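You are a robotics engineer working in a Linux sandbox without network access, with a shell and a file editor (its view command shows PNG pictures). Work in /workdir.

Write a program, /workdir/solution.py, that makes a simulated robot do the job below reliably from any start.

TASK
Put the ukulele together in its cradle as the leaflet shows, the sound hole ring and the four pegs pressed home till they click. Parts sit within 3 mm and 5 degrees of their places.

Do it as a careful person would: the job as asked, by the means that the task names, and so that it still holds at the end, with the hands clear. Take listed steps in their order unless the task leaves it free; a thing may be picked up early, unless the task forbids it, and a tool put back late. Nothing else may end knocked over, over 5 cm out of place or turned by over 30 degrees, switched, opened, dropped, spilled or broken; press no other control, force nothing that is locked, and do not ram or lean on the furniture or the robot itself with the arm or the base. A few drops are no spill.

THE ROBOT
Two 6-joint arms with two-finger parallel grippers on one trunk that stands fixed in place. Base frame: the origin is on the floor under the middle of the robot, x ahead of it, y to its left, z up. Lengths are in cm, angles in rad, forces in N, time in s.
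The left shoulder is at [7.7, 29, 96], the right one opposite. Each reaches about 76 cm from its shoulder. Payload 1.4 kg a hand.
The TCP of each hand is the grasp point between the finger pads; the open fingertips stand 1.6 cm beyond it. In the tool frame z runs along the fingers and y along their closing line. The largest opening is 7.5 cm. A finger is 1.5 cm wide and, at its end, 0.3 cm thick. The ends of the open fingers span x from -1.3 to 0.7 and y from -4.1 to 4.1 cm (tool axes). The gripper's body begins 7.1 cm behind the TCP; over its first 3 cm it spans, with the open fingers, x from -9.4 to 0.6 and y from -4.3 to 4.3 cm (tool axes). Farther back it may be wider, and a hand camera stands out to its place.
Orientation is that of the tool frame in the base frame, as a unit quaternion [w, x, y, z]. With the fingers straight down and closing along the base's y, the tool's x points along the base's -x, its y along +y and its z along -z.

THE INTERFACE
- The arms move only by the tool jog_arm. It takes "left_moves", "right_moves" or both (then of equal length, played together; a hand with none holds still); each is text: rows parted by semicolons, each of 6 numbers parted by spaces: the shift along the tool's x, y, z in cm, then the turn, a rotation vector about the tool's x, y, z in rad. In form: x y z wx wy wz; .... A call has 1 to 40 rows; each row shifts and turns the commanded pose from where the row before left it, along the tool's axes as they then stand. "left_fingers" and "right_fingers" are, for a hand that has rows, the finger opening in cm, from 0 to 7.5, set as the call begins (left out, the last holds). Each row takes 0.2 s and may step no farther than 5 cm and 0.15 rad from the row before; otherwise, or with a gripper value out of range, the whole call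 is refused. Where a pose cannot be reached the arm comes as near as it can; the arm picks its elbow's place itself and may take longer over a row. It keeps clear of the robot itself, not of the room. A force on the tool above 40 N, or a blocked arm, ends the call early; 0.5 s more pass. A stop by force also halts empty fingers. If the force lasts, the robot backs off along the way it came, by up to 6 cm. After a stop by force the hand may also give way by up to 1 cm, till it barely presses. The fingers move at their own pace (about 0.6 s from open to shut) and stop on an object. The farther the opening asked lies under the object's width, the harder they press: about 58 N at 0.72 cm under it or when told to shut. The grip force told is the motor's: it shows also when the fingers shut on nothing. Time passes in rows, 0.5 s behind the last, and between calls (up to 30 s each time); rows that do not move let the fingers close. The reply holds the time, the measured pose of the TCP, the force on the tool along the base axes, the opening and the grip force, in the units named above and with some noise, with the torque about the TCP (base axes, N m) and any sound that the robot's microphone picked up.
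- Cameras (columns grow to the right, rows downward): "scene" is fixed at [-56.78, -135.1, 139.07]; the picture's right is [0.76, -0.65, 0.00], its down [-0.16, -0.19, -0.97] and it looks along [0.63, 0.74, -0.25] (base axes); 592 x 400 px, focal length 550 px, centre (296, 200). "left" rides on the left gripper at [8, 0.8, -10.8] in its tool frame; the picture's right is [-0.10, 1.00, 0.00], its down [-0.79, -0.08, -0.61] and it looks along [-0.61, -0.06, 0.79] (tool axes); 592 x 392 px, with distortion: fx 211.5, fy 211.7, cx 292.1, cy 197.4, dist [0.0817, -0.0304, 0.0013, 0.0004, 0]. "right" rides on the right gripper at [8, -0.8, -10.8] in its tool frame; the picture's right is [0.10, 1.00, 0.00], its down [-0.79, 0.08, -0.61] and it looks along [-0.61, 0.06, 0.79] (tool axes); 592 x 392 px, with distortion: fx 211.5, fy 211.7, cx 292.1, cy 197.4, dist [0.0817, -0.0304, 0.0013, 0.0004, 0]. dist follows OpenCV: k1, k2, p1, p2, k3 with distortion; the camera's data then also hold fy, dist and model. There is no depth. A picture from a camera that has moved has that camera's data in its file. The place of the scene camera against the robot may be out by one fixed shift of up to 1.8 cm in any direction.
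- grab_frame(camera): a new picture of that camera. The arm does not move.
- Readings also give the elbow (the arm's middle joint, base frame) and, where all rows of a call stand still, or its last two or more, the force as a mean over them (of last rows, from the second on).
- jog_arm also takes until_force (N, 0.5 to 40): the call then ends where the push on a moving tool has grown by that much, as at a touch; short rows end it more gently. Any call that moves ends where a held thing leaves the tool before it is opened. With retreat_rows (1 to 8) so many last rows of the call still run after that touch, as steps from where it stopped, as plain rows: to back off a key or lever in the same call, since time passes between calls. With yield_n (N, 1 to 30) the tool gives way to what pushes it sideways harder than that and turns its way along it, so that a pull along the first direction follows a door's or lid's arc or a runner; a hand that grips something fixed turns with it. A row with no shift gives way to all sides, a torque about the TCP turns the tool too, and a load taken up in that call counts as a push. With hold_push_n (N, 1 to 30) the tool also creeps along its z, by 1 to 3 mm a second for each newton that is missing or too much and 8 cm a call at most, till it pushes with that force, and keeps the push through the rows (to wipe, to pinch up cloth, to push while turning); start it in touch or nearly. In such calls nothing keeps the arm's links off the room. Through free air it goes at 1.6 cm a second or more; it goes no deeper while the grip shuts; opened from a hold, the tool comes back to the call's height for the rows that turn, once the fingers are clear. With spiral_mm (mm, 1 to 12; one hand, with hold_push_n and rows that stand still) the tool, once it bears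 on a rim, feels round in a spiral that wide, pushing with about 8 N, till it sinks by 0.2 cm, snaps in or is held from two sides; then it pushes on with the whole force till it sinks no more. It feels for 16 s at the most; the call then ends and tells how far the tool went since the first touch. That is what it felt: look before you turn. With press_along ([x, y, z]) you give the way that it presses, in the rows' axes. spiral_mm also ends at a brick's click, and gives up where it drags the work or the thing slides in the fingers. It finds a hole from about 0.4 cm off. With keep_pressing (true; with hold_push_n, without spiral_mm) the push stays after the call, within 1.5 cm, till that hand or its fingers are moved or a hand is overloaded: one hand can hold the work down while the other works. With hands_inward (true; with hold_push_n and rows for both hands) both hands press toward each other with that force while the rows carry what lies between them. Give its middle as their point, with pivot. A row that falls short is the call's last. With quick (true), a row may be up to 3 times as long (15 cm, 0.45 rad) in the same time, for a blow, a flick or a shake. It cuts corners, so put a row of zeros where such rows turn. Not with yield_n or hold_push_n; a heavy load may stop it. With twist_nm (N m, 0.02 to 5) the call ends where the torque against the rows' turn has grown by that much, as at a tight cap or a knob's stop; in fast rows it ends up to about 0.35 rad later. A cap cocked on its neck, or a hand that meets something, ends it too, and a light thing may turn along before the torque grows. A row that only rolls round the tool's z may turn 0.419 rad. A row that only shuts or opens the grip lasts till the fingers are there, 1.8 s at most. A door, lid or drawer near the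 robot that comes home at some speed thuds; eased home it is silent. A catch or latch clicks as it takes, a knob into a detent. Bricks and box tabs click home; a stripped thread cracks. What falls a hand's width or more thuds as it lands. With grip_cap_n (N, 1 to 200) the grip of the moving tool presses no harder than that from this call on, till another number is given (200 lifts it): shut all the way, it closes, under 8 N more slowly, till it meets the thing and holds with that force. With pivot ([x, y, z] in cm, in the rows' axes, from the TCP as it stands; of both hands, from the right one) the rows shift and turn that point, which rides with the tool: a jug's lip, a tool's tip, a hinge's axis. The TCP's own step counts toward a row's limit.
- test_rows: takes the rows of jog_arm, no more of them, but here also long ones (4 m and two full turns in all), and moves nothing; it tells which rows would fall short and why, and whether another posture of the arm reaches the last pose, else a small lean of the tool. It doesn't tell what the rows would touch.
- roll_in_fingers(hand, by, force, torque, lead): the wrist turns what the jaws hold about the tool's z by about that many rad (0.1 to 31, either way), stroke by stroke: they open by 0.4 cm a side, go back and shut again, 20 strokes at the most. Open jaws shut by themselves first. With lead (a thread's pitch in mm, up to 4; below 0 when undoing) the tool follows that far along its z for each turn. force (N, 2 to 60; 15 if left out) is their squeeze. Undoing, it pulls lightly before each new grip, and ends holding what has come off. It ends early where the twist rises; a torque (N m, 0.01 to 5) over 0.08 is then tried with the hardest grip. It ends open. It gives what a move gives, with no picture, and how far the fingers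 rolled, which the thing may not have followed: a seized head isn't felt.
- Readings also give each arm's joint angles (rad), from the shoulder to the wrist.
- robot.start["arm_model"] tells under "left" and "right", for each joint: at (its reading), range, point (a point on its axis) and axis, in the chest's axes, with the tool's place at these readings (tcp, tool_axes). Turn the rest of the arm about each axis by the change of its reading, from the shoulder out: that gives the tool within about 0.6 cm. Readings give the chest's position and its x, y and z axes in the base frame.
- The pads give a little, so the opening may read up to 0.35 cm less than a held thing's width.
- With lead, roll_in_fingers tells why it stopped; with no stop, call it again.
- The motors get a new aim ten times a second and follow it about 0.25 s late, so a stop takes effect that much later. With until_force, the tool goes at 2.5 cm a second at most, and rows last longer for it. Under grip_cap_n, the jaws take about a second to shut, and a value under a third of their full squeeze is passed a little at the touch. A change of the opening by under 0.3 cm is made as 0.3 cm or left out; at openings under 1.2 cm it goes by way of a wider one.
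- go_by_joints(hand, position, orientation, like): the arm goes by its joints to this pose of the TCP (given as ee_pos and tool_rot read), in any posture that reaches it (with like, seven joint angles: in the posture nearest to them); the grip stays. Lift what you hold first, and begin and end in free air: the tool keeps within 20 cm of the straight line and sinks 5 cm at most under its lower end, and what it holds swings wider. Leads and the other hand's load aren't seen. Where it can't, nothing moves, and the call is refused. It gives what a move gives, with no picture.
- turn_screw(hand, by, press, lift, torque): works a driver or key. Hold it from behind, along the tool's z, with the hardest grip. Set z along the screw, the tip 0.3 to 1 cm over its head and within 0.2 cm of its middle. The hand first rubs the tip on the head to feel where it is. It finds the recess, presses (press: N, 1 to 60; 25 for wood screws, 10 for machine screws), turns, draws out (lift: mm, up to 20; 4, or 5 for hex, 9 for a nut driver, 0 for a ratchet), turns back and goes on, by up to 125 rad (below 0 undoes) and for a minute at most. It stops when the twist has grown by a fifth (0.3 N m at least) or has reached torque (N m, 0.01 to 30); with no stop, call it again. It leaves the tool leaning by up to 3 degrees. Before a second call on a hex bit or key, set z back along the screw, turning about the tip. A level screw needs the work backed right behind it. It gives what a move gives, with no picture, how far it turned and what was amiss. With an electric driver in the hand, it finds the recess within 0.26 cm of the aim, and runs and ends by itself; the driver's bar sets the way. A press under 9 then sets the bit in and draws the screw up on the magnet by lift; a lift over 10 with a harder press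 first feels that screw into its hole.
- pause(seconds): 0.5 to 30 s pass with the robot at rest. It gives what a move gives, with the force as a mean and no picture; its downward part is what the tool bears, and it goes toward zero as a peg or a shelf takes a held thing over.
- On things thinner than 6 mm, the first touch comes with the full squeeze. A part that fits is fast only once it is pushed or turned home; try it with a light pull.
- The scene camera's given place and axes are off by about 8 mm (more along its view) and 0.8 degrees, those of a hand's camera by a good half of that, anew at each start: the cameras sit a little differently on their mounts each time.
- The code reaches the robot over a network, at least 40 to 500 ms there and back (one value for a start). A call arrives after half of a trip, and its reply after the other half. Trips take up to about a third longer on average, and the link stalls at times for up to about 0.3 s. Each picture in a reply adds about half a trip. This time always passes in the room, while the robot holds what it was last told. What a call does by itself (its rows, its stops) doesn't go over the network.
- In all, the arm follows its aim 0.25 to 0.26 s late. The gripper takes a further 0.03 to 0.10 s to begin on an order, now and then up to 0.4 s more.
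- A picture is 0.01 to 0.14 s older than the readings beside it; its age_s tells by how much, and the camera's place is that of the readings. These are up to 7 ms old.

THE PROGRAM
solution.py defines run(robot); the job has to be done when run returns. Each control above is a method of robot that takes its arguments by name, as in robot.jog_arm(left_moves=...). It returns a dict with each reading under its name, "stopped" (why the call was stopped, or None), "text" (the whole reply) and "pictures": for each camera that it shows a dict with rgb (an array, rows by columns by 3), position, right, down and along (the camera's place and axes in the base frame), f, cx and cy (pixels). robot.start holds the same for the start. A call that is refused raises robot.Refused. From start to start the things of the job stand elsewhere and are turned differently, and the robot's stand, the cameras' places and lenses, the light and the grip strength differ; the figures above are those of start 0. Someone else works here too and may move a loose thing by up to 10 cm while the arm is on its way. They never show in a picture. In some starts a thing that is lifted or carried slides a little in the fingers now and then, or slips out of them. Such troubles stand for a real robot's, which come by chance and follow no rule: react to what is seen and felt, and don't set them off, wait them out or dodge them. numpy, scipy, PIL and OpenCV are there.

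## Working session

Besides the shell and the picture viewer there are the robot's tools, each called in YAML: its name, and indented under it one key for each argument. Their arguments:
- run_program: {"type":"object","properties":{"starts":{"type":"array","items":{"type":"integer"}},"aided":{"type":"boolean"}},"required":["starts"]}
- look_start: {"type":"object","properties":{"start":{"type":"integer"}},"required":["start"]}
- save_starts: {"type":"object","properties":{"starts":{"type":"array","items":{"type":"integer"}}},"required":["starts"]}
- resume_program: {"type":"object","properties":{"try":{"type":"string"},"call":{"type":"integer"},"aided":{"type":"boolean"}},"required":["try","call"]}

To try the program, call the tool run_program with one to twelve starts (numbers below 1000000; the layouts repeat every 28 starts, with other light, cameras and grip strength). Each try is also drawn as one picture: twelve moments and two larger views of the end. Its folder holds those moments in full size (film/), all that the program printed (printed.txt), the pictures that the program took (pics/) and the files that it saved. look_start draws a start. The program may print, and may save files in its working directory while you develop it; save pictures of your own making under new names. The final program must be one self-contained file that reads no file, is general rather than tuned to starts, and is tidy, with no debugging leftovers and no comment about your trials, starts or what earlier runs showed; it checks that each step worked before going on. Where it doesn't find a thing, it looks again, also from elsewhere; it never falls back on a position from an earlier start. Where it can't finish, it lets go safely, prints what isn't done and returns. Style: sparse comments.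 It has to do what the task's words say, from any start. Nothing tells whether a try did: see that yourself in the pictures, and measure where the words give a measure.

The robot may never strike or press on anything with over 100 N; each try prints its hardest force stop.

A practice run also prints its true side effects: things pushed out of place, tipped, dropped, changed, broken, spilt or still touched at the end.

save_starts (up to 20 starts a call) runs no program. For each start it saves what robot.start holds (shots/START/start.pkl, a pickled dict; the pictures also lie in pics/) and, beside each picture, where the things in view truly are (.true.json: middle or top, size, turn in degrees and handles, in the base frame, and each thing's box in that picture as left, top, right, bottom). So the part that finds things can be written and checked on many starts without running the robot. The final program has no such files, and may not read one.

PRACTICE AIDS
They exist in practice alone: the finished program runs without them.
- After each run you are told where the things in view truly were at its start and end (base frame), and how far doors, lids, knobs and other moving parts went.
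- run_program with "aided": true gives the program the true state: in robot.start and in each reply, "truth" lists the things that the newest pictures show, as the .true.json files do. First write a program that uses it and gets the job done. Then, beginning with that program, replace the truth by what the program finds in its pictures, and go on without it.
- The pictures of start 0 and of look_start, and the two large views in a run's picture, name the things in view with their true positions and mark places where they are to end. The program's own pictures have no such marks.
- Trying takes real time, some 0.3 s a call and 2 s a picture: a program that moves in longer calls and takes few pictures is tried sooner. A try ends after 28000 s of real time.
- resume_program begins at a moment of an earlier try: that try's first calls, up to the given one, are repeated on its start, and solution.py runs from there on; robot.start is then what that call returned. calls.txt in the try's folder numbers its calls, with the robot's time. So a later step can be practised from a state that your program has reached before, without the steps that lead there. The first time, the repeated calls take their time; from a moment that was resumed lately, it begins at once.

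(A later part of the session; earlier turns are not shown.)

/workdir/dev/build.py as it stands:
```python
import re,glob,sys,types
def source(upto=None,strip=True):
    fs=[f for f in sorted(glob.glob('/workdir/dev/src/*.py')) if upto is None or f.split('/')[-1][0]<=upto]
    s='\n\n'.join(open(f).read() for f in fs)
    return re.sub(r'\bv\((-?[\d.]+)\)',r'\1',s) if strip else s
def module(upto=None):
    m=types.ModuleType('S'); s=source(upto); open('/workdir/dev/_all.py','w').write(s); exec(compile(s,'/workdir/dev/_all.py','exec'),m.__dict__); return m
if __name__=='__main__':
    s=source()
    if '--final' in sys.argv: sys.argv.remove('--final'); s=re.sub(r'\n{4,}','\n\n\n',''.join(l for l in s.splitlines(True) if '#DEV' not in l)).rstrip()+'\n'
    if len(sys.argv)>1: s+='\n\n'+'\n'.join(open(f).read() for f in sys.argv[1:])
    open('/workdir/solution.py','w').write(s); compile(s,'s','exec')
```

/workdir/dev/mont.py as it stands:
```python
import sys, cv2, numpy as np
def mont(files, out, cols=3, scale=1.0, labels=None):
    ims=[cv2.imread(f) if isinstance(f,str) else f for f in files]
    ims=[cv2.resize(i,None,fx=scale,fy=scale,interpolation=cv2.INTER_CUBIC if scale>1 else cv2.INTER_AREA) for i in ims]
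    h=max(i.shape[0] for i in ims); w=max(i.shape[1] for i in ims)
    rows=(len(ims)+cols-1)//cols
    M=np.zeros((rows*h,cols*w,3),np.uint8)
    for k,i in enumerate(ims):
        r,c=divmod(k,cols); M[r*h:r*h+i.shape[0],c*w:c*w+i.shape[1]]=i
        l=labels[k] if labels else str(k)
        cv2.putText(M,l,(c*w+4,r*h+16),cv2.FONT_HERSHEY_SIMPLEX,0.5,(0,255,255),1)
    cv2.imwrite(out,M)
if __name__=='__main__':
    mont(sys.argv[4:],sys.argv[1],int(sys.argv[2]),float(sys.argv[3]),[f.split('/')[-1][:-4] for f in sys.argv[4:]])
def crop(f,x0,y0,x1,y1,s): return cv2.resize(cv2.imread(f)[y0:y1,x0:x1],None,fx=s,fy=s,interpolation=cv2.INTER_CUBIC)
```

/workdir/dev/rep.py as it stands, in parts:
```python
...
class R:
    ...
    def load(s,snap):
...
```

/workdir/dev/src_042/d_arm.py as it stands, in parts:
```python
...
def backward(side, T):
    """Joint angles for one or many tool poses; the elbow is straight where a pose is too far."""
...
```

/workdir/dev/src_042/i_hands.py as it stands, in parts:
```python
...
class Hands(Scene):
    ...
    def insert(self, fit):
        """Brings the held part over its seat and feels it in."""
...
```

View /tmp/m.jpg

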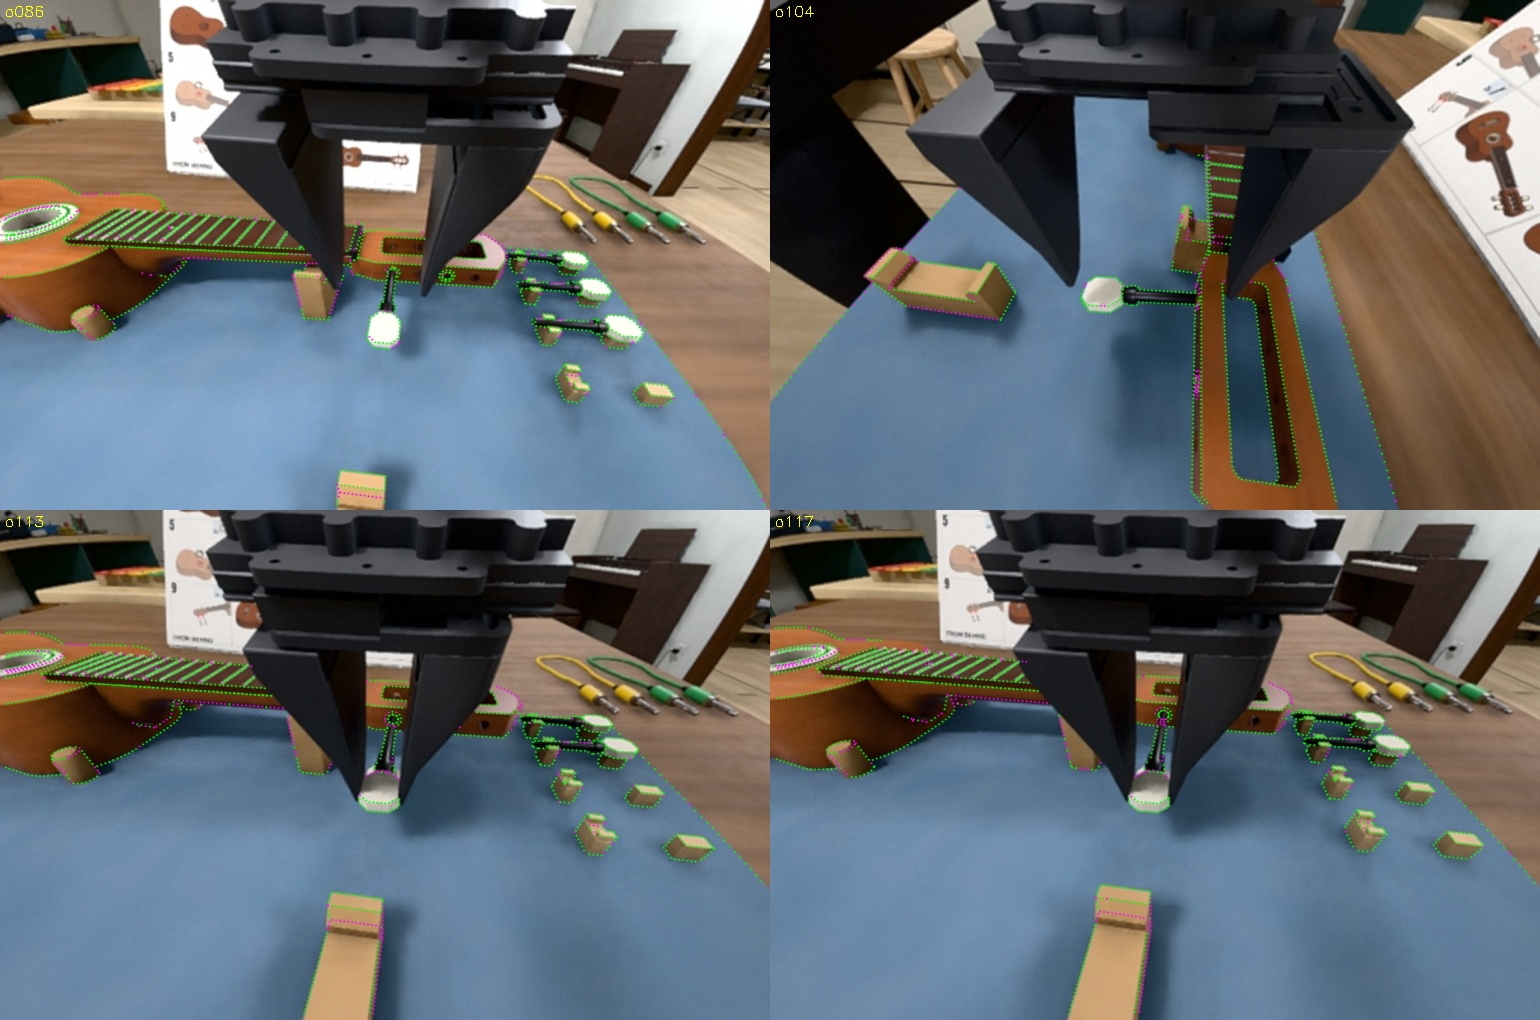

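```bash
cd /workdir/runs; for s in 20 6; do echo "== $s"; sed 's/  */ /g; s/\[ /[/g; s/, /,/g' 042_start$s/log.txt | grep -B14 -m1 "out of reach of the left" | cut -c1-190; done; echo; sed 's/  */ /g; s/\[ /[/g; s/, /,/g' 042_start6/log.txt | awk '/^ROUTE bridge/{f=1} /^ROUTE bridge 0.32/{exit} f' | grep -v settle | cut -c1-190;  sed 's/  */ /g; s/\[ /[/g; s/, /,/g' 042_start6/log.txt | awk '/^ROUTE saddle/{f=1} /^ROUTE saddle 11/{exit} f' | grep -v "settle\|snap" | cut -c1-170 | head -50
```

```text
== 20
gripped ring 5.60 5.42 [0.06 -0.06 -0.13 0.26 0.11 -0.01]
look left 0.87 [0.04 -0.01 0.05 0.06 0.06 -0.09] body 1.00 26 ring 0.87 277
 held [0.00 -0.06 0.21 -1.80 1.30 0.04] [-10.94 25.72 3.32] [-1.99 -0.97] T[42.9,38.7,78.3] y12.0 t2 T[47.9,-14.2,78.7] y-97.0 t0
 snap 49
travel left (np.int64(4),0,6) [-0.41 -3.40 9.11]
look left 0.75 [-0.02 0.17 -0.01 -0.65 0.16 0.08] body 0.65 290 neck 0.62 145 ring 0.83 276 bridge 0.98 127 saddle 0.95 26
 held [0.00 -0.01 0.00 -0.05 0.04 0.02] [0.26 -3.59 7.76] [0.75 -0.58] T[50.8,8.3,82.7] y31.0 t2 T[47.9,-14.2,78.7] y-97.0 t0
 snap 50
 settle 0 0.30
 settle 1 0.12
look left 0.73 [0.00 0.01 0.04 -0.12 0.05 -0.06] body 0.64 312 neck 0.61 148 ring 0.82 277 bridge 0.98 127 saddle 0.84 6
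 held [-0.00 0.00 -0.00 0.14 -0.01 0.05] [-0.01 -3.61 6.94] [-0.18 0.23] T[50.6,8.4,81.9] y31.0 t1 T[47.9,-14.2,78.7] y-97.0 t0
 snap 51
 settle 0 0.57
TROUBLE fill a pose is out of reach of the left arm
== 6
gripped ring 5.60 5.42 [0.08 -0.08 0.05 0.05 0.10 -0.01]
look left 0.87 [0.06 0.08 0.01 -0.05 0.12 -0.05] body 0.95 193 neck 0.00 0 ring 0.95 248
 held [0.01 -0.03 0.06 -0.61 -0.63 -0.09] [-14.78 -3.20 3.28] [1.00 -0.77] T[36.3,5.0,78.1] y93.0 t0 T[49.1,-19.5,78.7] y-95.0 t0
 snap 45
travel left (np.int64(4),3,3) [-0.35 -3.37 9.07]
look left 0.66 [-0.06 -0.18 0.15 -0.21 -0.50 0.31] body 0.60 287 neck 0.63 140 ring 0.83 248
 held [-0.00 0.00 0.00 -0.07 0.03 -0.02] [-0.01 -3.74 7.38] [-0.41 0.38] T[50.9,3.0,82.3] y123.0 t1 T[49.1,-19.5,78.7] y-95.0 t0
 snap 46
 settle 0 0.10
 settle 1 0.08
look left 0.73 [-0.06 0.04 -0.03 0.14 0.16 -0.07] body 0.75 286 neck 0.68 137 ring 0.84 247
 held [0.00 -0.00 -0.00 -0.06 -0.12 -0.08] [0.18 -3.56 6.63] [0.30 -0.14] T[51.1,3.2,81.6] y123.0 t1 T[49.1,-19.5,78.7] y-95.0 t0
 snap 47
 settle 0 0.63
TROUBLE fill a pose is out of reach of the left arm

ROUTE bridge 3.12 right lean/tilt [-45.00 0.00] [0.00 -0.66 1.66] [-6.23 -27.53 0.48] True
travel left (np.int64(4),0,0) [-32.45 32.31 24.13]
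travel right (np.int64(4),0,0) [-10.30 -25.24 5.45]
look right 0.74 [-0.18 0.08 0.18 -0.30 -0.40 0.00] body 0.46 30 neck 0.63 180 bridge 0.79 125
 snap 57
 face 1.77 1.65
look right 0.79 [-0.05 -0.05 0.06 -0.05 -0.06 0.22] body 0.74 31 neck 0.74 153 bridge 0.76 126 peg 0.68 30 peg 0.29 12
 refit peg 0.68 0.61 0.85
 refit peg 0.69 0.60 0.17
 snap 58
 adv 1.57 0 0.00 [0.09 0.01 0.08] [-6.85 -27.05 1.98] [-0.04 -0.07 0.24] T[49.1,-19.5,78.7] y-95.0 t0
 adv 1.25 0.45 0.13 [0.13 0.07 0.08] [-6.61 -27.10 1.76] [-0.64 -0.17 0.50] T[49.1,-19.5,78.7] y-95.0 t0
 adv 0.75 0.45 0.09 [-0.01 0.09 -0.05] [-6.43 -27.27 1.29] [0.04 0.08 0.03] T[49.1,-19.5,78.7] y-95.0 t0
 adv 0.29 0.45 0.08 [-0.18 -0.06 -0.13] [-6.31 -27.59 0.90] [0.34 0.16 -0.23] T[49.1,-19.5,78.7] y-95.0 t0
 adv 0.00 0.29 0.08 [0.14 0.05 0.11] [-5.80 -27.58 0.94] [0.05 -0.26 0.32] T[49.1,-19.5,78.7] y-95.0 t0
gripped bridge 6.80 6.69 [0.03 0.04 -0.01 -0.22 0.02 -0.24]
look right 0.73 [0.07 -0.01 0.01 -0.01 0.12 -0.15] body 0.37 17 neck 0.67 223 bridge 0.75 166 peg 0.82 36 peg 0.23 38
 held [0.01 0.05 0.03 0.95 -0.18 0.16] [-6.15 -27.53 3.29] [-0.01 2.87] T[42.4,-20.0,78.2] y145.0 t0 T[49.1,-19.5,78.7] y-95.0 t0
 refit peg 0.80 0.74 0.92
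 snap 59
travel right (np.int64(4),6,0) [-0.03 4.40 9.25]
look right 0.76 [0.30 0.05 -0.09 0.29 0.55 0.41] body 0.81 175 bridge 0.66 168
 held [-0.01 0.02 -0.02 -0.93 0.10 -0.21] [0.07 4.91 8.14] [-0.09 -1.46] T[51.9,11.4,83.0] y-96.0 t3 T[49.1,-19.5,78.7] y-95.0 t0
 refit bridge 0.66 1.19 1.00
 snap 60
look right 0.72 [0.02 -0.09 -0.03 0.09 0.06 0.02] body 0.75 192 bridge 0.67 168
 held [-0.01 0.04 0.00 0.53 0.22 0.10] [0.12 5.07 6.95] [-0.18 0.68] T[52.0,11.5,81.8] y-95.0 t2 T[49.1,-19.5,78.7] y-95.0 t0
 refit bridge 0.80 0.96 1.00
 snap 61
 ! stopped in row 4 (right hand): the arm was blocked (hand on something outside); the commanded pose is now the measured one
TROUBLE fill the right arm was stopped: stopped in row 4 (right hand): the arm was blocked (hand on something outside); the commanded pose is now the measured one
travel right (np.int64(4),3,15) [-10.37 12.94 3.37]
look right 0.52 [-0.28 0.02 -0.18 -0.19 -0.21 0.19] body 0.52 170 bridge 0.97 27
 held [0.00 -0.04 0.00 0.05 0.02 0.02] [-10.08 14.17 9.37] [-2.62 -0.47] T[42.8,21.4,84.3] y-70.0 t21 T[49.1,-19.4,78.7] y-95.0 t0
 snap 62
 adv 8.91 0 0.00 [0.94 0.18 0.00] [-10.02 14.12 9.83] [2.31 0.39 3.77] T[42.8,21.4,84.3] y-70.0 t21 T[49.1,-19.4,78.7] y-95.0 t0
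 adv 9.02 0.35 0.46 [0.30 -0.15 0.00] [-10.65 13.80 9.95] [0.71 0.12 1.45] T[42.1,21.1,84.4] y-67.0 t21 T[49.1,-19.4,78.7] y-95.0 t0
 adv 8.89 0.70 0.67 [0.19 -0.13 0.00] [-10.77 13.81 9.81] [0.47 0.26 1.36] T[42.0,21.1,84.3] y-67.0 t21 T[49.1,-19.4,78.7] y-95.0 t0
look right 0.72 [0.08 0.04 -0.05 0.05 0.09 0.09] body 0.76 140 bridge 0.00 0
 snap 63
ROUTE saddle 1.84 left lean/tilt [-45.00 0.00] [0.00 0.65 1.98] [18.97 15.13 -0.38] True
travel left (np.int64(4),0,3) [14.42 15.58 4.92]
look left 0.78 [-0.12 -0.12 0.07 -0.00 -0.08 -0.25] body 0.86 84 saddle 0.82 32
look left 0.83 [-0.03 -0.05 -0.09 0.07 -0.39 0.13] saddle 0.70 56
 adv 1.54 0 0.00 [0.00 -0.11 0.02] [17.74 15.32 1.35] [0.01 -0.06 0.21] T[49.1,-19.5,78.7] y-95.0 t0
 adv 0.98 0.45 -0.11 [-0.19 -0.08 -0.18] [17.94 15.28 0.76] [0.23 0.18 -0.08] T[49.1,-19.5,78.7] y-95.0 t0
 adv 0.61 0.45 -0.03 [-0.12 0.06 -0.13] [18.27 15.37 0.55] [-0.10 0.28 -0.09] T[49.1,-19.5,78.7] y-95.0 t0
 adv 0.10 0.45 -0.09 [0.04 0.13 0.02] [18.79 15.38 0.34] [-0.18 0.14 -0.07] T[49.1,-19.5,78.7] y-95.0 t0
 adv -0.02 0.15 -0.06 [0.02 0.04 0.01] [18.86 15.27 0.25] [0.11 -0.01 -0.04] T[49.1,-19.5,78.7] y-95.0 t0
gripped saddle 4.40 4.27 [0.00 0.08 -0.05 -0.25 -0.01 -0.19]
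look left 0.91 [0.15 -0.00 0.01 -0.03 0.15 -0.25] saddle 0.43 54
 held [0.01 -0.10 0.14 -3.20 -0.58 -0.17] [18.56 15.49 2.11] [0.57 -3.52] T[71.5,20.5,77.0] y-16.0 t0 T[49.1,-19.5,78.7] y-95.0 t0
 refit saddle 0.93 0.69 0.98
travel left (np.int64(4),3,6) [-0.03 5.25 9.91]
look left 0.74 [-0.17 -0.08 -0.05 0.00 0.05 -0.00] body 0.74 193 neck 0.78 13 saddle 0.51 33
 held [0.02 0.00 0.04 -2.89 0.04 0.06] [-0.06 4.39 8.82] [0.27 -3.16] T[51.7,11.1,83.6] y-96.0 t8 T[49.1,-19.5,78.7] y-95.0 t0
 refit saddle 0.70 0.66 0.99
look left 0.70 [0.01 -0.06 0.06 -0.39 -0.18 0.27] body 0.82 150 neck 0.88 11 saddle 0.54 56
 held [0.00 0.04 0.01 -0.85 -0.12 -0.03] [-0.15 4.57 7.41] [0.28 -1.21] T[51.7,10.9,82.1] y-97.0 t11 T[49.1,-19.5,78.7] y-95.0 t0
 refit saddle 1.00 1.05 0.03
TROUBLE fill a pose is out of reach of the left arm
travel left (np.int64(4),3,3) [-9.04 16.03 4.38]
look left 0.80 [0.03 -0.12 -0.15 0.23 -0.53 -0.12] body 0.88 122 saddle 0.00 59
 held [0.00 0.01 -0.01 -0.15 0.00 -0.00] [-8.94 13.98 2.66] [-0.17 -0.49] T[44.0,23.0,77.9] y79.0 t53 T[49.1,-19.5,78.7] y-95.0 t0
 refit saddle 0.34 -0.02 1.00
TROUBLE fill the saddle is not where it was
travel left (np.int64(4),0,0) [-8.92 16.82 4.95]
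 adv 1.83 0 0.00 [-0.11 0.21 0.00] [-9.10 16.56 3.68] [0.33 0.38 -0.12] T[44.1,24.4,78.0] y-99.0 t22 T[49.1,-19.5,78.7] y-95.0 t0
 adv 1.57 0.35 0.09 [0.17 0.04 0.00] [-8.82 16.39 3.42] [-0.52 0.11 0.24] T[44.3,24.2,77.8] y-99.0 t22 T[49.1,-19.5,78.7] y-95.0 t0
 adv 1.07 0.35 -0.06 [-0.18 -0.03 0.00] [-9.17 16.31 2.91] [0.38 -0.01 -0.19] T[44.0,24.1,77.2] y-99.0 t22 T[49.1,-19.5,78.7] y-95.0 t0
 adv 0.78 0.35 -0.00 [-0.03 -0.07 0.00] [-9.02 16.27 2.63] [0.11 -0.14 -0.08] T[44.1,24.1,76.9] y-99.0 t22 T[49.1,-19.5,78.7] y-95.0 t0
 adv 0.54 0.35 0.11 [0.15 -0.06 0.00] [-8.84 16.28 2.39] [-0.35 -0.10 0.12] T[44.3,24.1,76.7] y-99.0 t22 T[49.1,-19.5,78.7] y-95.0 t0
 adv 0.04 0.35 -0.05 [-0.18 -0.04 0.00] [-9.17 16.31 1.88] [0.53 -0.03 0.27] T[44.0,24.1,76.2] y-100.0 t22 T[49.1,-19.5,78.7] y-95.0 t0
 adv -0.28 0.24 -0.13 [-0.09 -0.03 0.00] [-9.08 16.32 1.56] [-0.03 0.02 -0.30] T[44.1,24.1,75.9] y-99.0 t22 T[49.1,-19.5,78.7] y-95.0 t0
look left 0.85 [0.10 0.09 0.03 -0.15 -0.71 -0.11] body 0.83 122
TROUBLE fill the saddle is not where it was
find saddle 1.00 [-9.05 16.09 0.14]
travel left (np.int64(4),0,0) [-6.17 14.47 10.95]
look left 0.80 [0.05 -0.04 0.06 0.05 0.11 0.19] body 0.77 141
find saddle 0 None
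travel left (np.int64(4),0,0) [-12.21 15.83 7.90]
look left 0.82 [0.00 0.02 0.01 -0.16 -0.14 -0.11] body 0.82 50
find saddle 0.14 None
travel left (np.int64(4),0,0) [-8.99 21.37 6.65]
look left 0.80 [-0.09 -0.01 -0.09 0.02 -0.20 -0.18] body 0.75 114
find saddle 0.58 [-6.56 16.02 0.15]
travel left (np.int64(4),0,0) [-5.16 15.33 9.97]
look left 0.76 [0.22 0.02 0.04 0.05 0.34 0.14] body 0.67 185
find saddle 0.79 [-0.02 -3.23 6.41]
travel left (np.int64(4),0,0) [-0.11 -4.04 14.31]
```

```bash
cd /workdir/runs/042_start6; python /workdir/dev/mont.py /tmp/m.jpg 2 0.55 o061.jpg o062.jpg; sed 's/  */ /g; s/\[ /[/g; s/, /,/g' log.txt | grep -A8 "snap 61$" | cut -c1-150; ls film; python - <<'EOF'
import pickle,sys,numpy as np
sys.path.insert(0,'/workdir/dev')
import build; S=build.module()
D=pickle.load(open('dumps.pkl','rb'))
for d in D:
    if d['snap'] in (59,60,61,62,63):
        T=d['T'].copy(); T[:3,3]-=(-46.86,-10.74,-74.79)
        print(d['snap'],np.round(T[:3,3],1),np.round(S.backward(-1,T),2),np.round(T[:3,2],2),np.round(T[:3,0],2))
EOF
head -5 calls.txt | cut -c1-200
```

```text
 snap 61
 settle 0 1.61
 settle 1 1.36
 settle 2 1.15
 settle 3 1.14
 ! stopped in row 4 (right hand): the arm was blocked (hand on something outside); the commanded pose is now the measured one
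TROUBLE fill the right arm was stopped: stopped in row 4 (right hand): the arm was blocked (hand on something outside); the commanded pose is now the 
travel right (np.int64(4),3,15) [-10.37 12.94 3.37]
look right 0.52 [-0.28 0.02 -0.18 -0.19 -0.21 0.19] body 0.52 170 bridge 0.97 27
00_0s.png
01_80s.png
02_120s.png
03_189s.png
04_261s.png
05_399s.png
06_549s.png
07_796s.png
08_931s.png
09_1152s.png
10_1344s.png
11_1653s.png
59 [ 40.1 -16.4  79.3] [0.61 0.42 2.28 0.01 2.29 0.97] [ 0.64 -0.36 -0.68] [-0.59  0.34 -0.73]
60 [47.  15.2 84.3] [ 0.73  1.13  0.75  0.69  1.03 -0.67] [ 0.    0.7  -0.72] [-0.   -0.72 -0.7 ]
61 [46.9 15.1 82.9] [ 0.73  1.12  0.84  0.6   1.01 -0.67] [-0.    0.71 -0.7 ] [ 0.   -0.7  -0.71]
62 [37.3 23.9 84.7] [ 0.84  1.22  0.76  0.46  0.53 -0.75] [-0.42  0.82 -0.38] [ 0.13 -0.36 -0.92]
63 [35.6 21.9 86.4] [ 0.81  1.17  0.82  0.6   0.37 -1.  ] [-0.55  0.78 -0.31] [ 0.19 -0.24 -0.95]
1 2.8 s jog_arm
2 6.0 s jog_arm
3 6.2 s grab_frame
4 10.3 s jog_arm
5 13.6 s jog_arm
```

View /tmp/m.jpg

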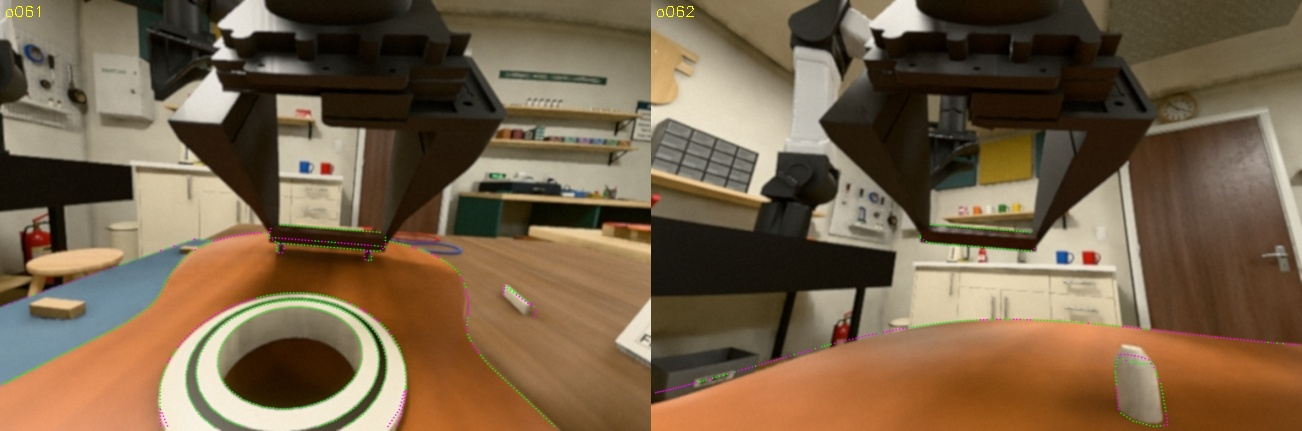

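```bash
cd /workdir/runs; for s in 6 20; do echo "== $s"; sed 's/  */ /g; s/\[ /[/g; s/, /,/g' 042_start$s/log.txt | awk '/^ROUTE fretboard/{f=1} /^insert fretboard 1/{print; exit} f' | awk '/^gripped/{g=1} g' | grep -v "settle\|snap\|twist" | sed 's/T\[4[89].[0-9],-1[49].[0-9],78.[0-9]\] y-9..0 t.$//' | awk '/^ wip/{c++; if(c%2)next} 1' | cut -c1-150; done
```

```text
== 6
gripped fretboard 4.04 3.97 [-0.01 -0.00 0.10 -0.29 0.15 0.03]
look right 0.79 [0.20 0.12 -0.12 -0.18 -0.06 -0.01] body 0.78 93 fretboard 0.76 705 nut 0.77 22
 held [-0.02 0.11 0.00 -0.07 0.07 0.22] [-18.01 12.19 4.62] [-0.27 0.65] T[34.7,20.6,79.5] y-96.0 t1 
travel right (np.int64(4),0,3) [-5.36 -19.95 9.27]
look right 0.59 [-0.54 -0.07 -0.05 0.44 -0.59 -0.29] body 0.60 59 neck 0.56 148 fretboard 0.67 697 bridge 0.00 0
 held [-0.00 -0.03 -0.04 -0.29 0.13 0.09] [-5.25 -18.94 8.16] [0.65 0.75] T[44.3,-11.7,83.1] y-95.0 t1 
 refit fretboard 0.67 1.03 0.73
look right 0.84 [-0.06 0.05 0.24 -0.10 -0.27 0.21] body 0.78 59 neck 0.00 0 fretboard 0.73 655 bridge 0.98 120
 held [0.00 0.01 0.01 0.09 0.09 0.01] [0.12 -19.28 6.43] [0.07 0.43] T[49.6,-12.7,81.5] y-95.0 t0 
 adv 0.17 0 0.00 [-0.03 -0.02 0.00] [0.15 -21.71 6.54] [-0.02 -0.04 0.12] T[49.5,-13.4,81.9] y-95.0 t0 
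 adv 0.14 0.17 0.14 [0.08 -0.03 0.00] [0.26 -21.72 6.51] [0.20 0.03 -0.04] T[49.7,-13.4,81.9] y-95.0 t0 
 adv -0.01 0.32 0.14 [0.15 0.03 -0.00] [0.33 -21.66 6.36] [0.39 -0.15 -0.15] T[49.7,-13.3,81.8] y-95.0 t1 
 adv 1.06 0 0.00 [0.15 0.03 0.00] [0.33 -21.66 6.36] [0.39 -0.15 -0.15] T[49.7,-13.3,81.8] y-95.0 t1 
 adv 0.87 0.20 0.00 [-0.22 -0.11 0.00] [-0.03 -21.80 6.17] [-0.50 0.17 0.15] T[49.4,-13.4,81.6] y-95.0 t0 
 adv 0.65 0.20 -0.01 [0.01 -0.01 0.00] [0.19 -21.70 5.95] [-0.01 -0.05 -0.05] T[49.6,-13.3,81.4] y-95.0 t0 
 adv 0.58 0.20 0.11 [0.13 0.05 0.00] [0.32 -21.64 5.88] [0.25 -0.18 -0.16] T[49.7,-13.3,81.3] y-95.0 t0 
 adv 0.50 0.40 0.24 [0.07 0.02 0.00] [0.26 -21.67 5.80] [0.23 -0.09 0.26] T[49.7,-13.3,81.3] y-95.0 t0 
 adv 0.50 0.20 0.43 [0.12 -0.00 0.00] [0.30 -21.69 5.80] [0.31 -0.02 0.13] T[49.7,-13.3,81.3] y-95.0 t0 
 adv 0.47 0.40 0.61 [0.12 0.03 0.00] [0.30 -21.66 5.77] [0.19 -0.09 -0.12] T[49.7,-13.3,81.3] y-95.0 t0 
 wip 0.93 0.13 [0.06 0.00 0.37] [0.24 -21.55 5.97] [0.09 -0.11 -0.26] T[49.6,-13.2,81.3] y-94.0 t0 
 wip 0.61 0.11 [0.04 0.00 0.73] [0.21 -21.23 6.33] [0.16 0.07 0.15] T[49.6,-12.8,81.7] y-95.0 t0 
 wip 0.41 0.22 [-0.11 -0.00 0.86] [0.06 -21.04 6.46] [-0.22 -0.05 -0.02] T[49.5,-12.6,81.9] y-94.0 t0 
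 wip 0.09 0.19 [0.06 0.00 1.12] [0.23 -20.71 6.72] [0.11 -0.26 -0.18] T[49.7,-12.3,82.1] y-94.0 t0 
caught False 1.09 [0.04 0.58 0.00] T[49.7,-12.2,82.1] y-94.0 t0 
wipe 0 False 0.29 1.09 [0.04 0.58 0.00] T[49.7,-12.2,82.1] y-94.0 t0 
 wip 0.87 0 [-0.10 -0.00 0.82] [-0.01 -20.79 6.42] [-0.39 0.33 0.04] T[49.4,-12.4,81.8] y-95.0 t1 
 wip 0.47 0 [0.05 0.00 0.66] [0.13 -21.19 6.26] [0.03 -0.01 0.08] T[49.6,-12.9,81.6] y-95.0 t0 
 wip 0.09 0 [-0.05 -0.00 0.46] [0.04 -21.58 6.06] [-0.14 0.03 0.18] T[49.4,-13.2,81.4] y-95.0 t0 
caught False 0.33 [-0.10 -0.63 0.00] T[49.4,-13.4,81.3] y-95.0 t0 
wipe 1 False 0.29 0.33 [-0.10 -0.63 0.00] T[49.4,-13.4,81.3] y-95.0 t0 
 wip 1.14 0.14 [-0.27 -0.00 0.25] [0.01 -21.76 5.85] [-0.49 0.06 0.58] T[49.4,-13.4,81.3] y-95.0 t0 
 wip 0.80 0.12 [-0.16 -0.00 0.27] [0.11 -21.42 5.87] [-0.27 0.48 0.40] T[49.5,-13.0,81.3] y-95.0 t1 
 wip 0.58 0.19 [-0.08 -0.00 0.24] [0.19 -21.20 5.84] [-0.09 0.17 0.44] T[49.6,-12.8,81.3] y-95.0 t0 
 wip 0.31 0.23 [-0.10 -0.00 0.20] [0.17 -20.93 5.80] [-0.18 0.18 0.01] T[49.6,-12.6,81.3] y-95.0 t0 
 wip 0.21 0.43 [-0.08 -0.00 0.16] [0.19 -20.83 5.76] [-0.20 0.05 0.19] T[49.7,-12.5,81.2] y-95.0 t0 
 wip 0.11 0.63 [0.01 0.00 0.17] [0.27 -20.73 5.77] [-0.09 -0.13 -0.04] T[49.7,-12.4,81.2] y-95.0 t0 
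 wip 0.07 0.89 [0.04 0.00 0.24] [0.30 -20.69 5.84] [-0.03 -0.18 0.03] T[49.8,-12.4,81.3] y-95.0 t0 
caught False 0.30 [0.38 1.32 0.00] T[50.1,-11.5,81.3] y-94.0 t1 
wipe 2 False 0.29 0.30 [0.38 1.32 0.00] T[50.1,-11.5,81.3] y-94.0 t1 
insert fretboard 0 False 0.30 [0.38 1.32 0.00] T[50.1,-11.5,81.3] y-94.0 t1 
travel right (np.int64(4),3,0) [-5.37 -19.91 9.27]
look right 0.63 [0.03 -0.00 -0.05 0.05 0.00 -0.28] body 0.67 54 neck 0.57 157 fretboard 0.70 694 bridge 0.00 0
 held [0.01 -0.02 -0.05 -0.44 0.05 -0.11] [-5.10 -19.45 8.18] [0.28 -0.06] T[44.4,-12.2,83.2] y-95.0 t0 
look right 0.78 [-0.07 0.00 0.02 0.19 -0.02 0.22] body 0.67 54 neck 0.00 0 fretboard 0.74 654 bridge 0.97 111
 held [0.01 0.02 0.02 0.18 -0.06 -0.06] [0.18 -19.25 6.79] [0.89 -0.07] T[49.6,-12.7,81.9] y-95.0 t1 
 adv 0.20 0 0.00 [-0.00 0.02 -0.00] [0.07 -21.69 6.57] [0.04 0.01 -0.10] T[49.4,-13.3,81.9] y-95.0 t0 
 adv 0.15 0.20 0.15 [0.17 0.11 0.00] [0.25 -21.61 6.52] [0.38 -0.16 -0.13] T[49.6,-13.2,81.9] y-95.0 t0 
 adv -0.18 0.35 -0.03 [-0.27 -0.05 0.00] [-0.19 -21.77 6.19] [-0.60 0.17 0.14] T[49.2,-13.4,81.6] y-95.0 t1 
 adv 0.89 0 0.00 [-0.27 -0.05 0.00] [-0.19 -21.77 6.19] [-0.60 0.17 0.14] T[49.2,-13.4,81.6] y-95.0 t1 
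 adv 0.65 0.20 -0.05 [-0.02 -0.01 0.00] [0.05 -21.72 5.95] [0.06 -0.14 0.20] T[49.5,-13.4,81.3] y-95.0 t0 
 adv 0.57 0.20 0.08 [0.12 -0.08 0.00] [0.19 -21.80 5.87] [0.30 0.15 -0.20] T[49.6,-13.4,81.3] y-95.0 t0 
 adv 0.55 0.40 0.26 [0.10 -0.05 0.00] [0.18 -21.77 5.85] [0.22 0.07 -0.18] T[49.6,-13.4,81.3] y-95.0 t0 
 adv 0.55 0.60 0.46 [0.08 0.01 0.00] [0.15 -21.70 5.85] [0.08 -0.11 -0.16] T[49.5,-13.4,81.3] y-95.0 t0 
 wip 1.08 0.15 [0.08 0.00 0.27] [0.15 -21.72 5.87] [0.15 -0.03 0.06] T[49.5,-13.4,81.3] y-95.0 t0 
 wip 0.79 0.16 [-0.04 -0.00 0.32] [0.03 -21.43 5.92] [-0.06 0.28 -0.17] T[49.4,-13.1,81.3] y-95.0 t0 
 wip 0.60 0.27 [0.02 0.00 0.30] [0.09 -21.24 5.90] [0.02 0.03 0.05] T[49.5,-12.9,81.3] y-95.0 t0 
 wip 0.32 0.29 [-0.08 -0.00 0.28] [-0.01 -20.97 5.88] [-0.01 -0.04 0.22] T[49.5,-12.6,81.3] y-95.0 t0 
 wip -0.17 0.10 [0.16 0.00 0.28] [0.22 -20.47 5.88] [0.30 -0.25 -0.28] T[49.7,-12.1,81.3] y-95.0 t0 
caught False 0.28 [0.11 0.67 0.00] T[49.7,-12.1,81.3] y-95.0 t0 
wipe 0 False 0.25 0.28 [0.11 0.67 0.00] T[49.7,-12.1,81.3] y-95.0 t0 
 wip 1.15 0.26 [0.16 0.00 0.30] [0.13 -20.53 5.90] [0.22 -0.11 0.06] T[49.6,-12.1,81.3] y-95.0 t0 
 wip 1.07 0.49 [0.00 0.00 0.33] [-0.02 -20.61 5.93] [-0.01 0.03 0.16] T[49.5,-12.2,81.3] y-95.0 t0 
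 wip 0.55 0.27 [-0.08 -0.00 0.37] [-0.10 -21.13 5.97] [-0.20 0.20 0.29] T[49.3,-12.8,81.3] y-95.0 t1 
 wip 0.25 0.27 [-0.10 -0.00 0.34] [-0.12 -21.43 5.94] [-0.13 -0.01 0.27] T[49.3,-13.1,81.3] y-95.0 t0 
 wip -0.18 0.14 [-0.14 -0.00 0.37] [-0.15 -21.86 5.97] [-0.21 0.42 0.02] T[49.2,-13.5,81.3] y-95.0 t1 
caught False 0.37 [-0.27 -0.72 -0.00] T[49.2,-13.5,81.3] y-95.0 t1 
wipe 1 False 0.25 0.37 [-0.27 -0.72 -0.00] T[49.2,-13.5,81.3] y-95.0 t1 
 wip 0.94 0.08 [-0.07 -0.00 0.31] [0.09 -21.58 5.91] [-0.23 0.09 0.01] T[49.5,-13.2,81.3] y-95.0 t0 
 wip 0.66 0.10 [-0.04 -0.00 0.27] [0.12 -21.30 5.87] [-0.00 -0.06 0.01] T[49.5,-13.0,81.3] y-95.0 t0 
 wip 0.37 0.11 [0.07 0.00 0.29] [0.23 -21.01 5.89] [0.08 -0.26 -0.00] T[49.7,-12.6,81.3] y-95.0 t0 
 wip 0.16 0.20 [0.06 0.00 0.18] [0.22 -20.80 5.78] [0.17 0.07 0.14] T[49.7,-12.5,81.2] y-95.0 t0 
 wip 0.13 0.47 [0.10 0.00 0.19] [0.26 -20.77 5.79] [0.09 0.04 -0.13] T[49.7,-12.4,81.2] y-95.0 t0 
 wip 0.11 0.75 [0.07 0.00 0.17] [0.23 -20.75 5.77] [0.24 -0.04 0.07] T[49.7,-12.4,81.1] y-95.0 t0 
 wip 0.03 0.97 [0.03 0.00 0.24] [0.18 -20.67 5.84] [0.09 -0.01 -0.23] T[49.7,-12.4,81.2] y-95.0 t0 
caught False 0.24 [0.07 0.46 0.00] T[49.7,-12.4,81.2] y-95.0 t0 
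wipe 2 False 0.25 0.24 [0.07 0.46 0.00] T[49.7,-12.4,81.2] y-95.0 t0 
insert fretboard 1 False 0.24 [0.07 0.46 0.00] T[49.7,-12.4,81.2] y-95.0 t0 
== 20
gripped fretboard 4.15 4.06 [-0.01 -0.03 -0.02 -0.07 -0.07 -0.06]
look left 0.79 [0.04 -0.02 -0.04 0.18 -0.11 0.03] body 0.81 190 fretboard 0.90 831
 held [0.05 -0.05 -0.03 -0.12 -0.46 -0.31] [-17.94 12.03 3.86] [0.71 -0.01] T[34.6,25.8,78.8] y-97.0 t0 
travel left (np.int64(4),3,0) [-5.53 -16.54 9.41]
look left 0.72 [0.29 -0.18 -0.07 0.20 0.95 -0.31] body 0.73 77 neck 0.60 149 fretboard 0.86 820 bridge 0.00 0
 held [-0.01 -0.01 -0.01 -0.05 -0.13 0.11] [-5.66 -18.94 7.60] [-0.11 1.44] T[43.4,-6.3,82.4] y-96.0 t2 
look left 0.83 [-0.02 -0.09 0.11 0.06 0.04 -0.26] body 0.91 115 neck 0.76 20 fretboard 0.82 813 bridge 0.85 73
 held [-0.00 0.01 0.01 -0.05 -0.22 -0.00] [-0.04 -19.54 6.80] [-0.07 -0.40] T[48.9,-7.5,81.7] y-96.0 t0 
 adv 0.01 0 0.00 [0.03 -0.01 0.00] [-0.03 -20.63 6.41] [-0.06 -0.05 -0.05] T[49.0,-6.9,81.5] y-96.0 t0 
 adv 1.08 0 0.00 [0.03 -0.01 0.00] [-0.03 -20.63 6.41] [-0.06 -0.05 -0.05] T[49.0,-6.9,81.5] y-96.0 t0 
 adv 0.81 0.20 -0.07 [-0.04 0.07 -0.00] [-0.09 -20.56 6.14] [0.03 0.14 -0.03] T[48.9,-6.8,81.3] y-96.0 t0 
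 adv 0.80 0.20 0.12 [-0.05 0.04 -0.00] [-0.11 -20.59 6.13] [0.05 0.03 -0.01] T[48.9,-6.8,81.3] y-96.0 t0 
 adv 0.76 0.40 0.28 [-0.02 0.02 -0.00] [-0.08 -20.60 6.09] [0.02 -0.00 0.01] T[49.0,-6.8,81.3] y-96.0 t0 
 adv 0.77 0.60 0.49 [-0.01 0.01 -0.00] [-0.06 -20.62 6.10] [-0.02 -0.03 0.03] T[49.0,-6.9,81.3] y-96.0 t0 
 wip 1.16 0.31 [-0.15 -0.00 0.66] [-0.21 -20.54 6.29] [0.24 0.13 0.16] T[48.9,-6.7,81.5] y-96.0 t0 
 wip 0.92 0.37 [0.03 0.00 0.88] [-0.02 -20.77 6.52] [0.01 0.25 -0.35] T[49.0,-7.0,81.7] y-96.0 t0 
 wip 0.57 0.32 [-0.14 -0.00 0.67] [-0.19 -21.13 6.30] [0.17 -0.06 -0.17] T[48.8,-7.4,81.4] y-96.0 t0 
 wip 0.21 0.26 [0.03 0.00 0.69] [-0.02 -21.48 6.32] [-0.10 -0.00 0.15] T[48.9,-7.7,81.5] y-96.0 t0 
 wip -0.05 0.30 [-0.02 -0.00 0.65] [-0.06 -21.74 6.28] [-0.04 -0.03 0.13] T[48.9,-8.0,81.4] y-96.0 t0 
caught False 0.65 [-0.01 -0.57 0.00] T[48.9,-8.0,81.4] y-96.0 t0 
wipe 0 False 0.51 0.65 [-0.01 -0.57 0.00] T[48.9,-8.0,81.4] y-96.0 t0 
 wip 0.63 0.01 [-0.02 -0.00 0.55] [0.03 -21.29 6.18] [0.06 -0.02 -0.05] T[49.0,-7.6,81.3] y-96.0 t0 
 wip 0.35 0.06 [-0.01 -0.00 0.52] [0.03 -21.01 6.15] [0.05 -0.07 0.34] T[49.0,-7.2,81.2] y-96.0 t0 
 wip 0.13 0.14 [-0.11 -0.00 0.95] [-0.08 -20.79 6.58] [0.21 0.18 -0.02] T[48.9,-7.1,81.8] y-96.0 t0 
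caught False 0.94 [-0.12 0.77 -0.00] T[48.9,-6.7,81.7] y-96.0 t1 
wipe 1 False 0.51 0.94 [-0.12 0.77 -0.00] T[48.9,-6.7,81.7] y-96.0 t1 
 wip 1.48 0.20 [-0.35 -0.01 0.62] [-0.50 -20.23 6.25] [0.89 0.69 -0.48] T[48.6,-6.5,81.3] y-96.0 t1 
 wip 1.12 0.15 [0.36 0.01 1.14] [0.21 -20.57 6.77] [-0.67 -0.51 0.38] T[49.2,-6.9,81.9] y-96.0 t1 
 wip 0.87 0.20 [-0.11 -0.00 0.78] [-0.25 -20.83 6.41] [0.27 -0.11 0.05] T[48.8,-7.1,81.5] y-96.0 t1 
 wip 0.65 0.28 [-0.33 -0.01 0.65] [-0.47 -21.05 6.28] [0.49 0.35 -0.27] T[48.5,-7.3,81.5] y-96.0 t1 
 wip 0.35 0.27 [-0.00 -0.00 0.54] [-0.14 -21.35 6.17] [0.13 0.12 0.07] T[48.8,-7.6,81.4] y-96.0 t0 
 wip 0.06 0.29 [0.07 0.00 0.50] [-0.06 -21.63 6.13] [-0.21 -0.12 -0.01] T[48.9,-7.9,81.3] y-96.0 t0 
caught False 0.61 [-0.21 -0.70 0.00] T[48.7,-8.1,81.4] y-96.0 t0 
wipe 2 False 0.51 0.61 [-0.21 -0.70 0.00] T[48.7,-8.1,81.4] y-96.0 t0 
insert fretboard 0 False 0.61 [-0.21 -0.70 0.00] T[48.7,-8.1,81.4] y-96.0 t0 
travel left (np.int64(4),3,0) [-5.56 -16.61 9.42]
look left 0.69 [0.04 0.03 -0.03 0.02 0.08 0.14] body 0.69 84 neck 0.59 160 fretboard 0.86 820 bridge 0.00 0
 held [0.00 -0.00 0.01 0.23 0.19 0.04] [-5.45 -19.40 7.80] [-0.10 0.02] T[43.6,-6.8,82.6] y-96.0 t0 
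look left 0.82 [0.03 -0.04 0.09 0.03 -0.12 -0.17] body 0.82 123 neck 0.91 21 fretboard 0.81 809 bridge 0.87 72
 held [-0.00 0.01 0.01 -0.01 -0.16 -0.03] [-0.10 -19.44 6.54] [-0.26 -0.20] T[48.9,-7.4,81.4] y-96.0 t1 
 adv 0.18 0 0.00 [0.06 0.01 0.00] [-0.01 -20.58 6.57] [-0.12 -0.16 0.03] T[49.0,-6.9,81.7] y-96.0 t0 
 adv -0.24 0.18 -0.24 [-0.01 0.05 -0.00] [-0.08 -20.54 6.16] [-0.02 -0.10 0.09] T[49.0,-6.8,81.3] y-96.0 t0 
 adv 0.83 0 0.00 [-0.01 0.05 -0.00] [-0.08 -20.54 6.16] [-0.02 -0.10 0.09] T[49.0,-6.8,81.3] y-96.0 t0 
 adv 1.03 0.20 0.39 [0.05 0.03 -0.00] [-0.03 -20.56 6.35] [-0.06 -0.08 -0.01] T[49.0,-6.9,81.6] y-96.0 t0 
 adv 0.70 0.40 0.26 [0.02 -0.02 0.00] [-0.05 -20.61 6.02] [-0.10 0.00 -0.03] T[49.0,-6.9,81.3] y-96.0 t0 
 adv 0.67 0.20 0.44 [0.02 -0.02 0.00] [-0.05 -20.61 6.00] [-0.04 0.05 0.16] T[49.0,-6.9,81.3] y-96.0 t0 
 adv 0.67 0.40 0.63 [0.00 -0.04 0.00] [-0.07 -20.64 5.99] [0.03 -0.04 0.04] T[49.0,-6.9,81.3] y-96.0 t0 
 wip 1.06 0.12 [-0.02 -0.00 0.40] [-0.10 -20.61 6.02] [0.13 0.14 0.26] T[49.0,-6.9,81.3] y-96.0 t0 
 wip 0.68 0.04 [-0.00 -0.00 0.46] [-0.07 -20.99 6.08] [0.01 -0.01 -0.09] T[48.9,-7.3,81.3] y-96.0 t0 
 wip 0.40 0.07 [0.14 0.00 0.48] [0.08 -21.26 6.10] [-0.18 -0.37 0.19] T[49.0,-7.6,81.3] y-96.0 t0 
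 wip 0.11 0.08 [0.23 0.00 0.55] [0.17 -21.55 6.17] [-0.48 -0.21 0.36] T[49.1,-7.9,81.3] y-96.0 t0 
caught False 0.55 [-0.01 -0.47 0.00] T[48.8,-7.9,81.4] y-96.0 t0 
wipe 0 False 0.41 0.55 [-0.01 -0.47 0.00] T[48.8,-7.9,81.4] y-96.0 t0 
 wip 0.81 0.04 [-0.15 -0.00 0.50] [-0.12 -21.43 6.12] [0.44 0.37 0.14] T[48.8,-7.7,81.3] y-96.0 t1 
 wip 0.61 0.14 [-0.05 -0.00 0.52] [-0.02 -21.23 6.15] [-0.02 -0.13 0.25] T[48.9,-7.5,81.3] y-96.0 t0 
 wip 0.40 0.24 [-0.07 -0.00 0.31] [-0.04 -21.03 5.93] [0.04 -0.32 0.12] T[48.9,-7.3,81.1] y-96.0 t0 
 wip 0.06 0.20 [0.04 0.00 0.46] [0.06 -20.68 6.09] [-0.14 -0.02 -0.10] T[49.1,-7.0,81.3] y-96.0 t0 
caught False 0.52 [-0.18 0.90 -0.00] T[48.8,-6.5,81.4] y-96.0 t1 
wipe 1 False 0.41 0.52 [-0.18 0.90 -0.00] T[48.8,-6.5,81.4] y-96.0 t1 
 wip 1.39 0.07 [-0.08 -0.00 0.46] [-0.25 -20.28 6.08] [0.40 0.26 -0.05] T[48.8,-6.5,81.3] y-96.0 t1 
 wip 1.31 0.29 [-0.05 -0.00 0.48] [-0.22 -20.36 6.10] [0.09 -0.13 -0.05] T[48.9,-6.6,81.3] y-96.0 t0 
 wip 1.00 0.28 [-0.12 -0.00 0.58] [-0.28 -20.67 6.20] [0.06 -0.38 0.31] T[48.8,-6.9,81.4] y-96.0 t1 
 wip 0.55 0.13 [-0.04 -0.00 0.48] [-0.19 -21.12 6.10] [-0.13 0.50 0.11] T[48.8,-7.4,81.4] y-96.0 t0 
 wip 0.24 0.12 [0.03 0.00 0.43] [-0.12 -21.43 6.06] [0.21 0.22 -0.31] T[48.8,-7.7,81.3] y-96.0 t1 
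 wip 0.06 0.24 [0.06 0.00 0.42] [-0.08 -21.60 6.04] [-0.19 -0.07 -0.26] T[48.9,-7.9,81.3] y-96.0 t0 
caught False 0.45 [-0.07 -0.55 0.00] T[48.8,-8.0,81.3] y-96.0 t0 
wipe 2 False 0.41 0.45 [-0.07 -0.55 0.00] T[48.8,-8.0,81.3] y-96.0 t0 
insert fretboard 1 False 0.45 [-0.07 -0.55 0.00] T[48.8,-8.0,81.3] y-96.0 t0 
```

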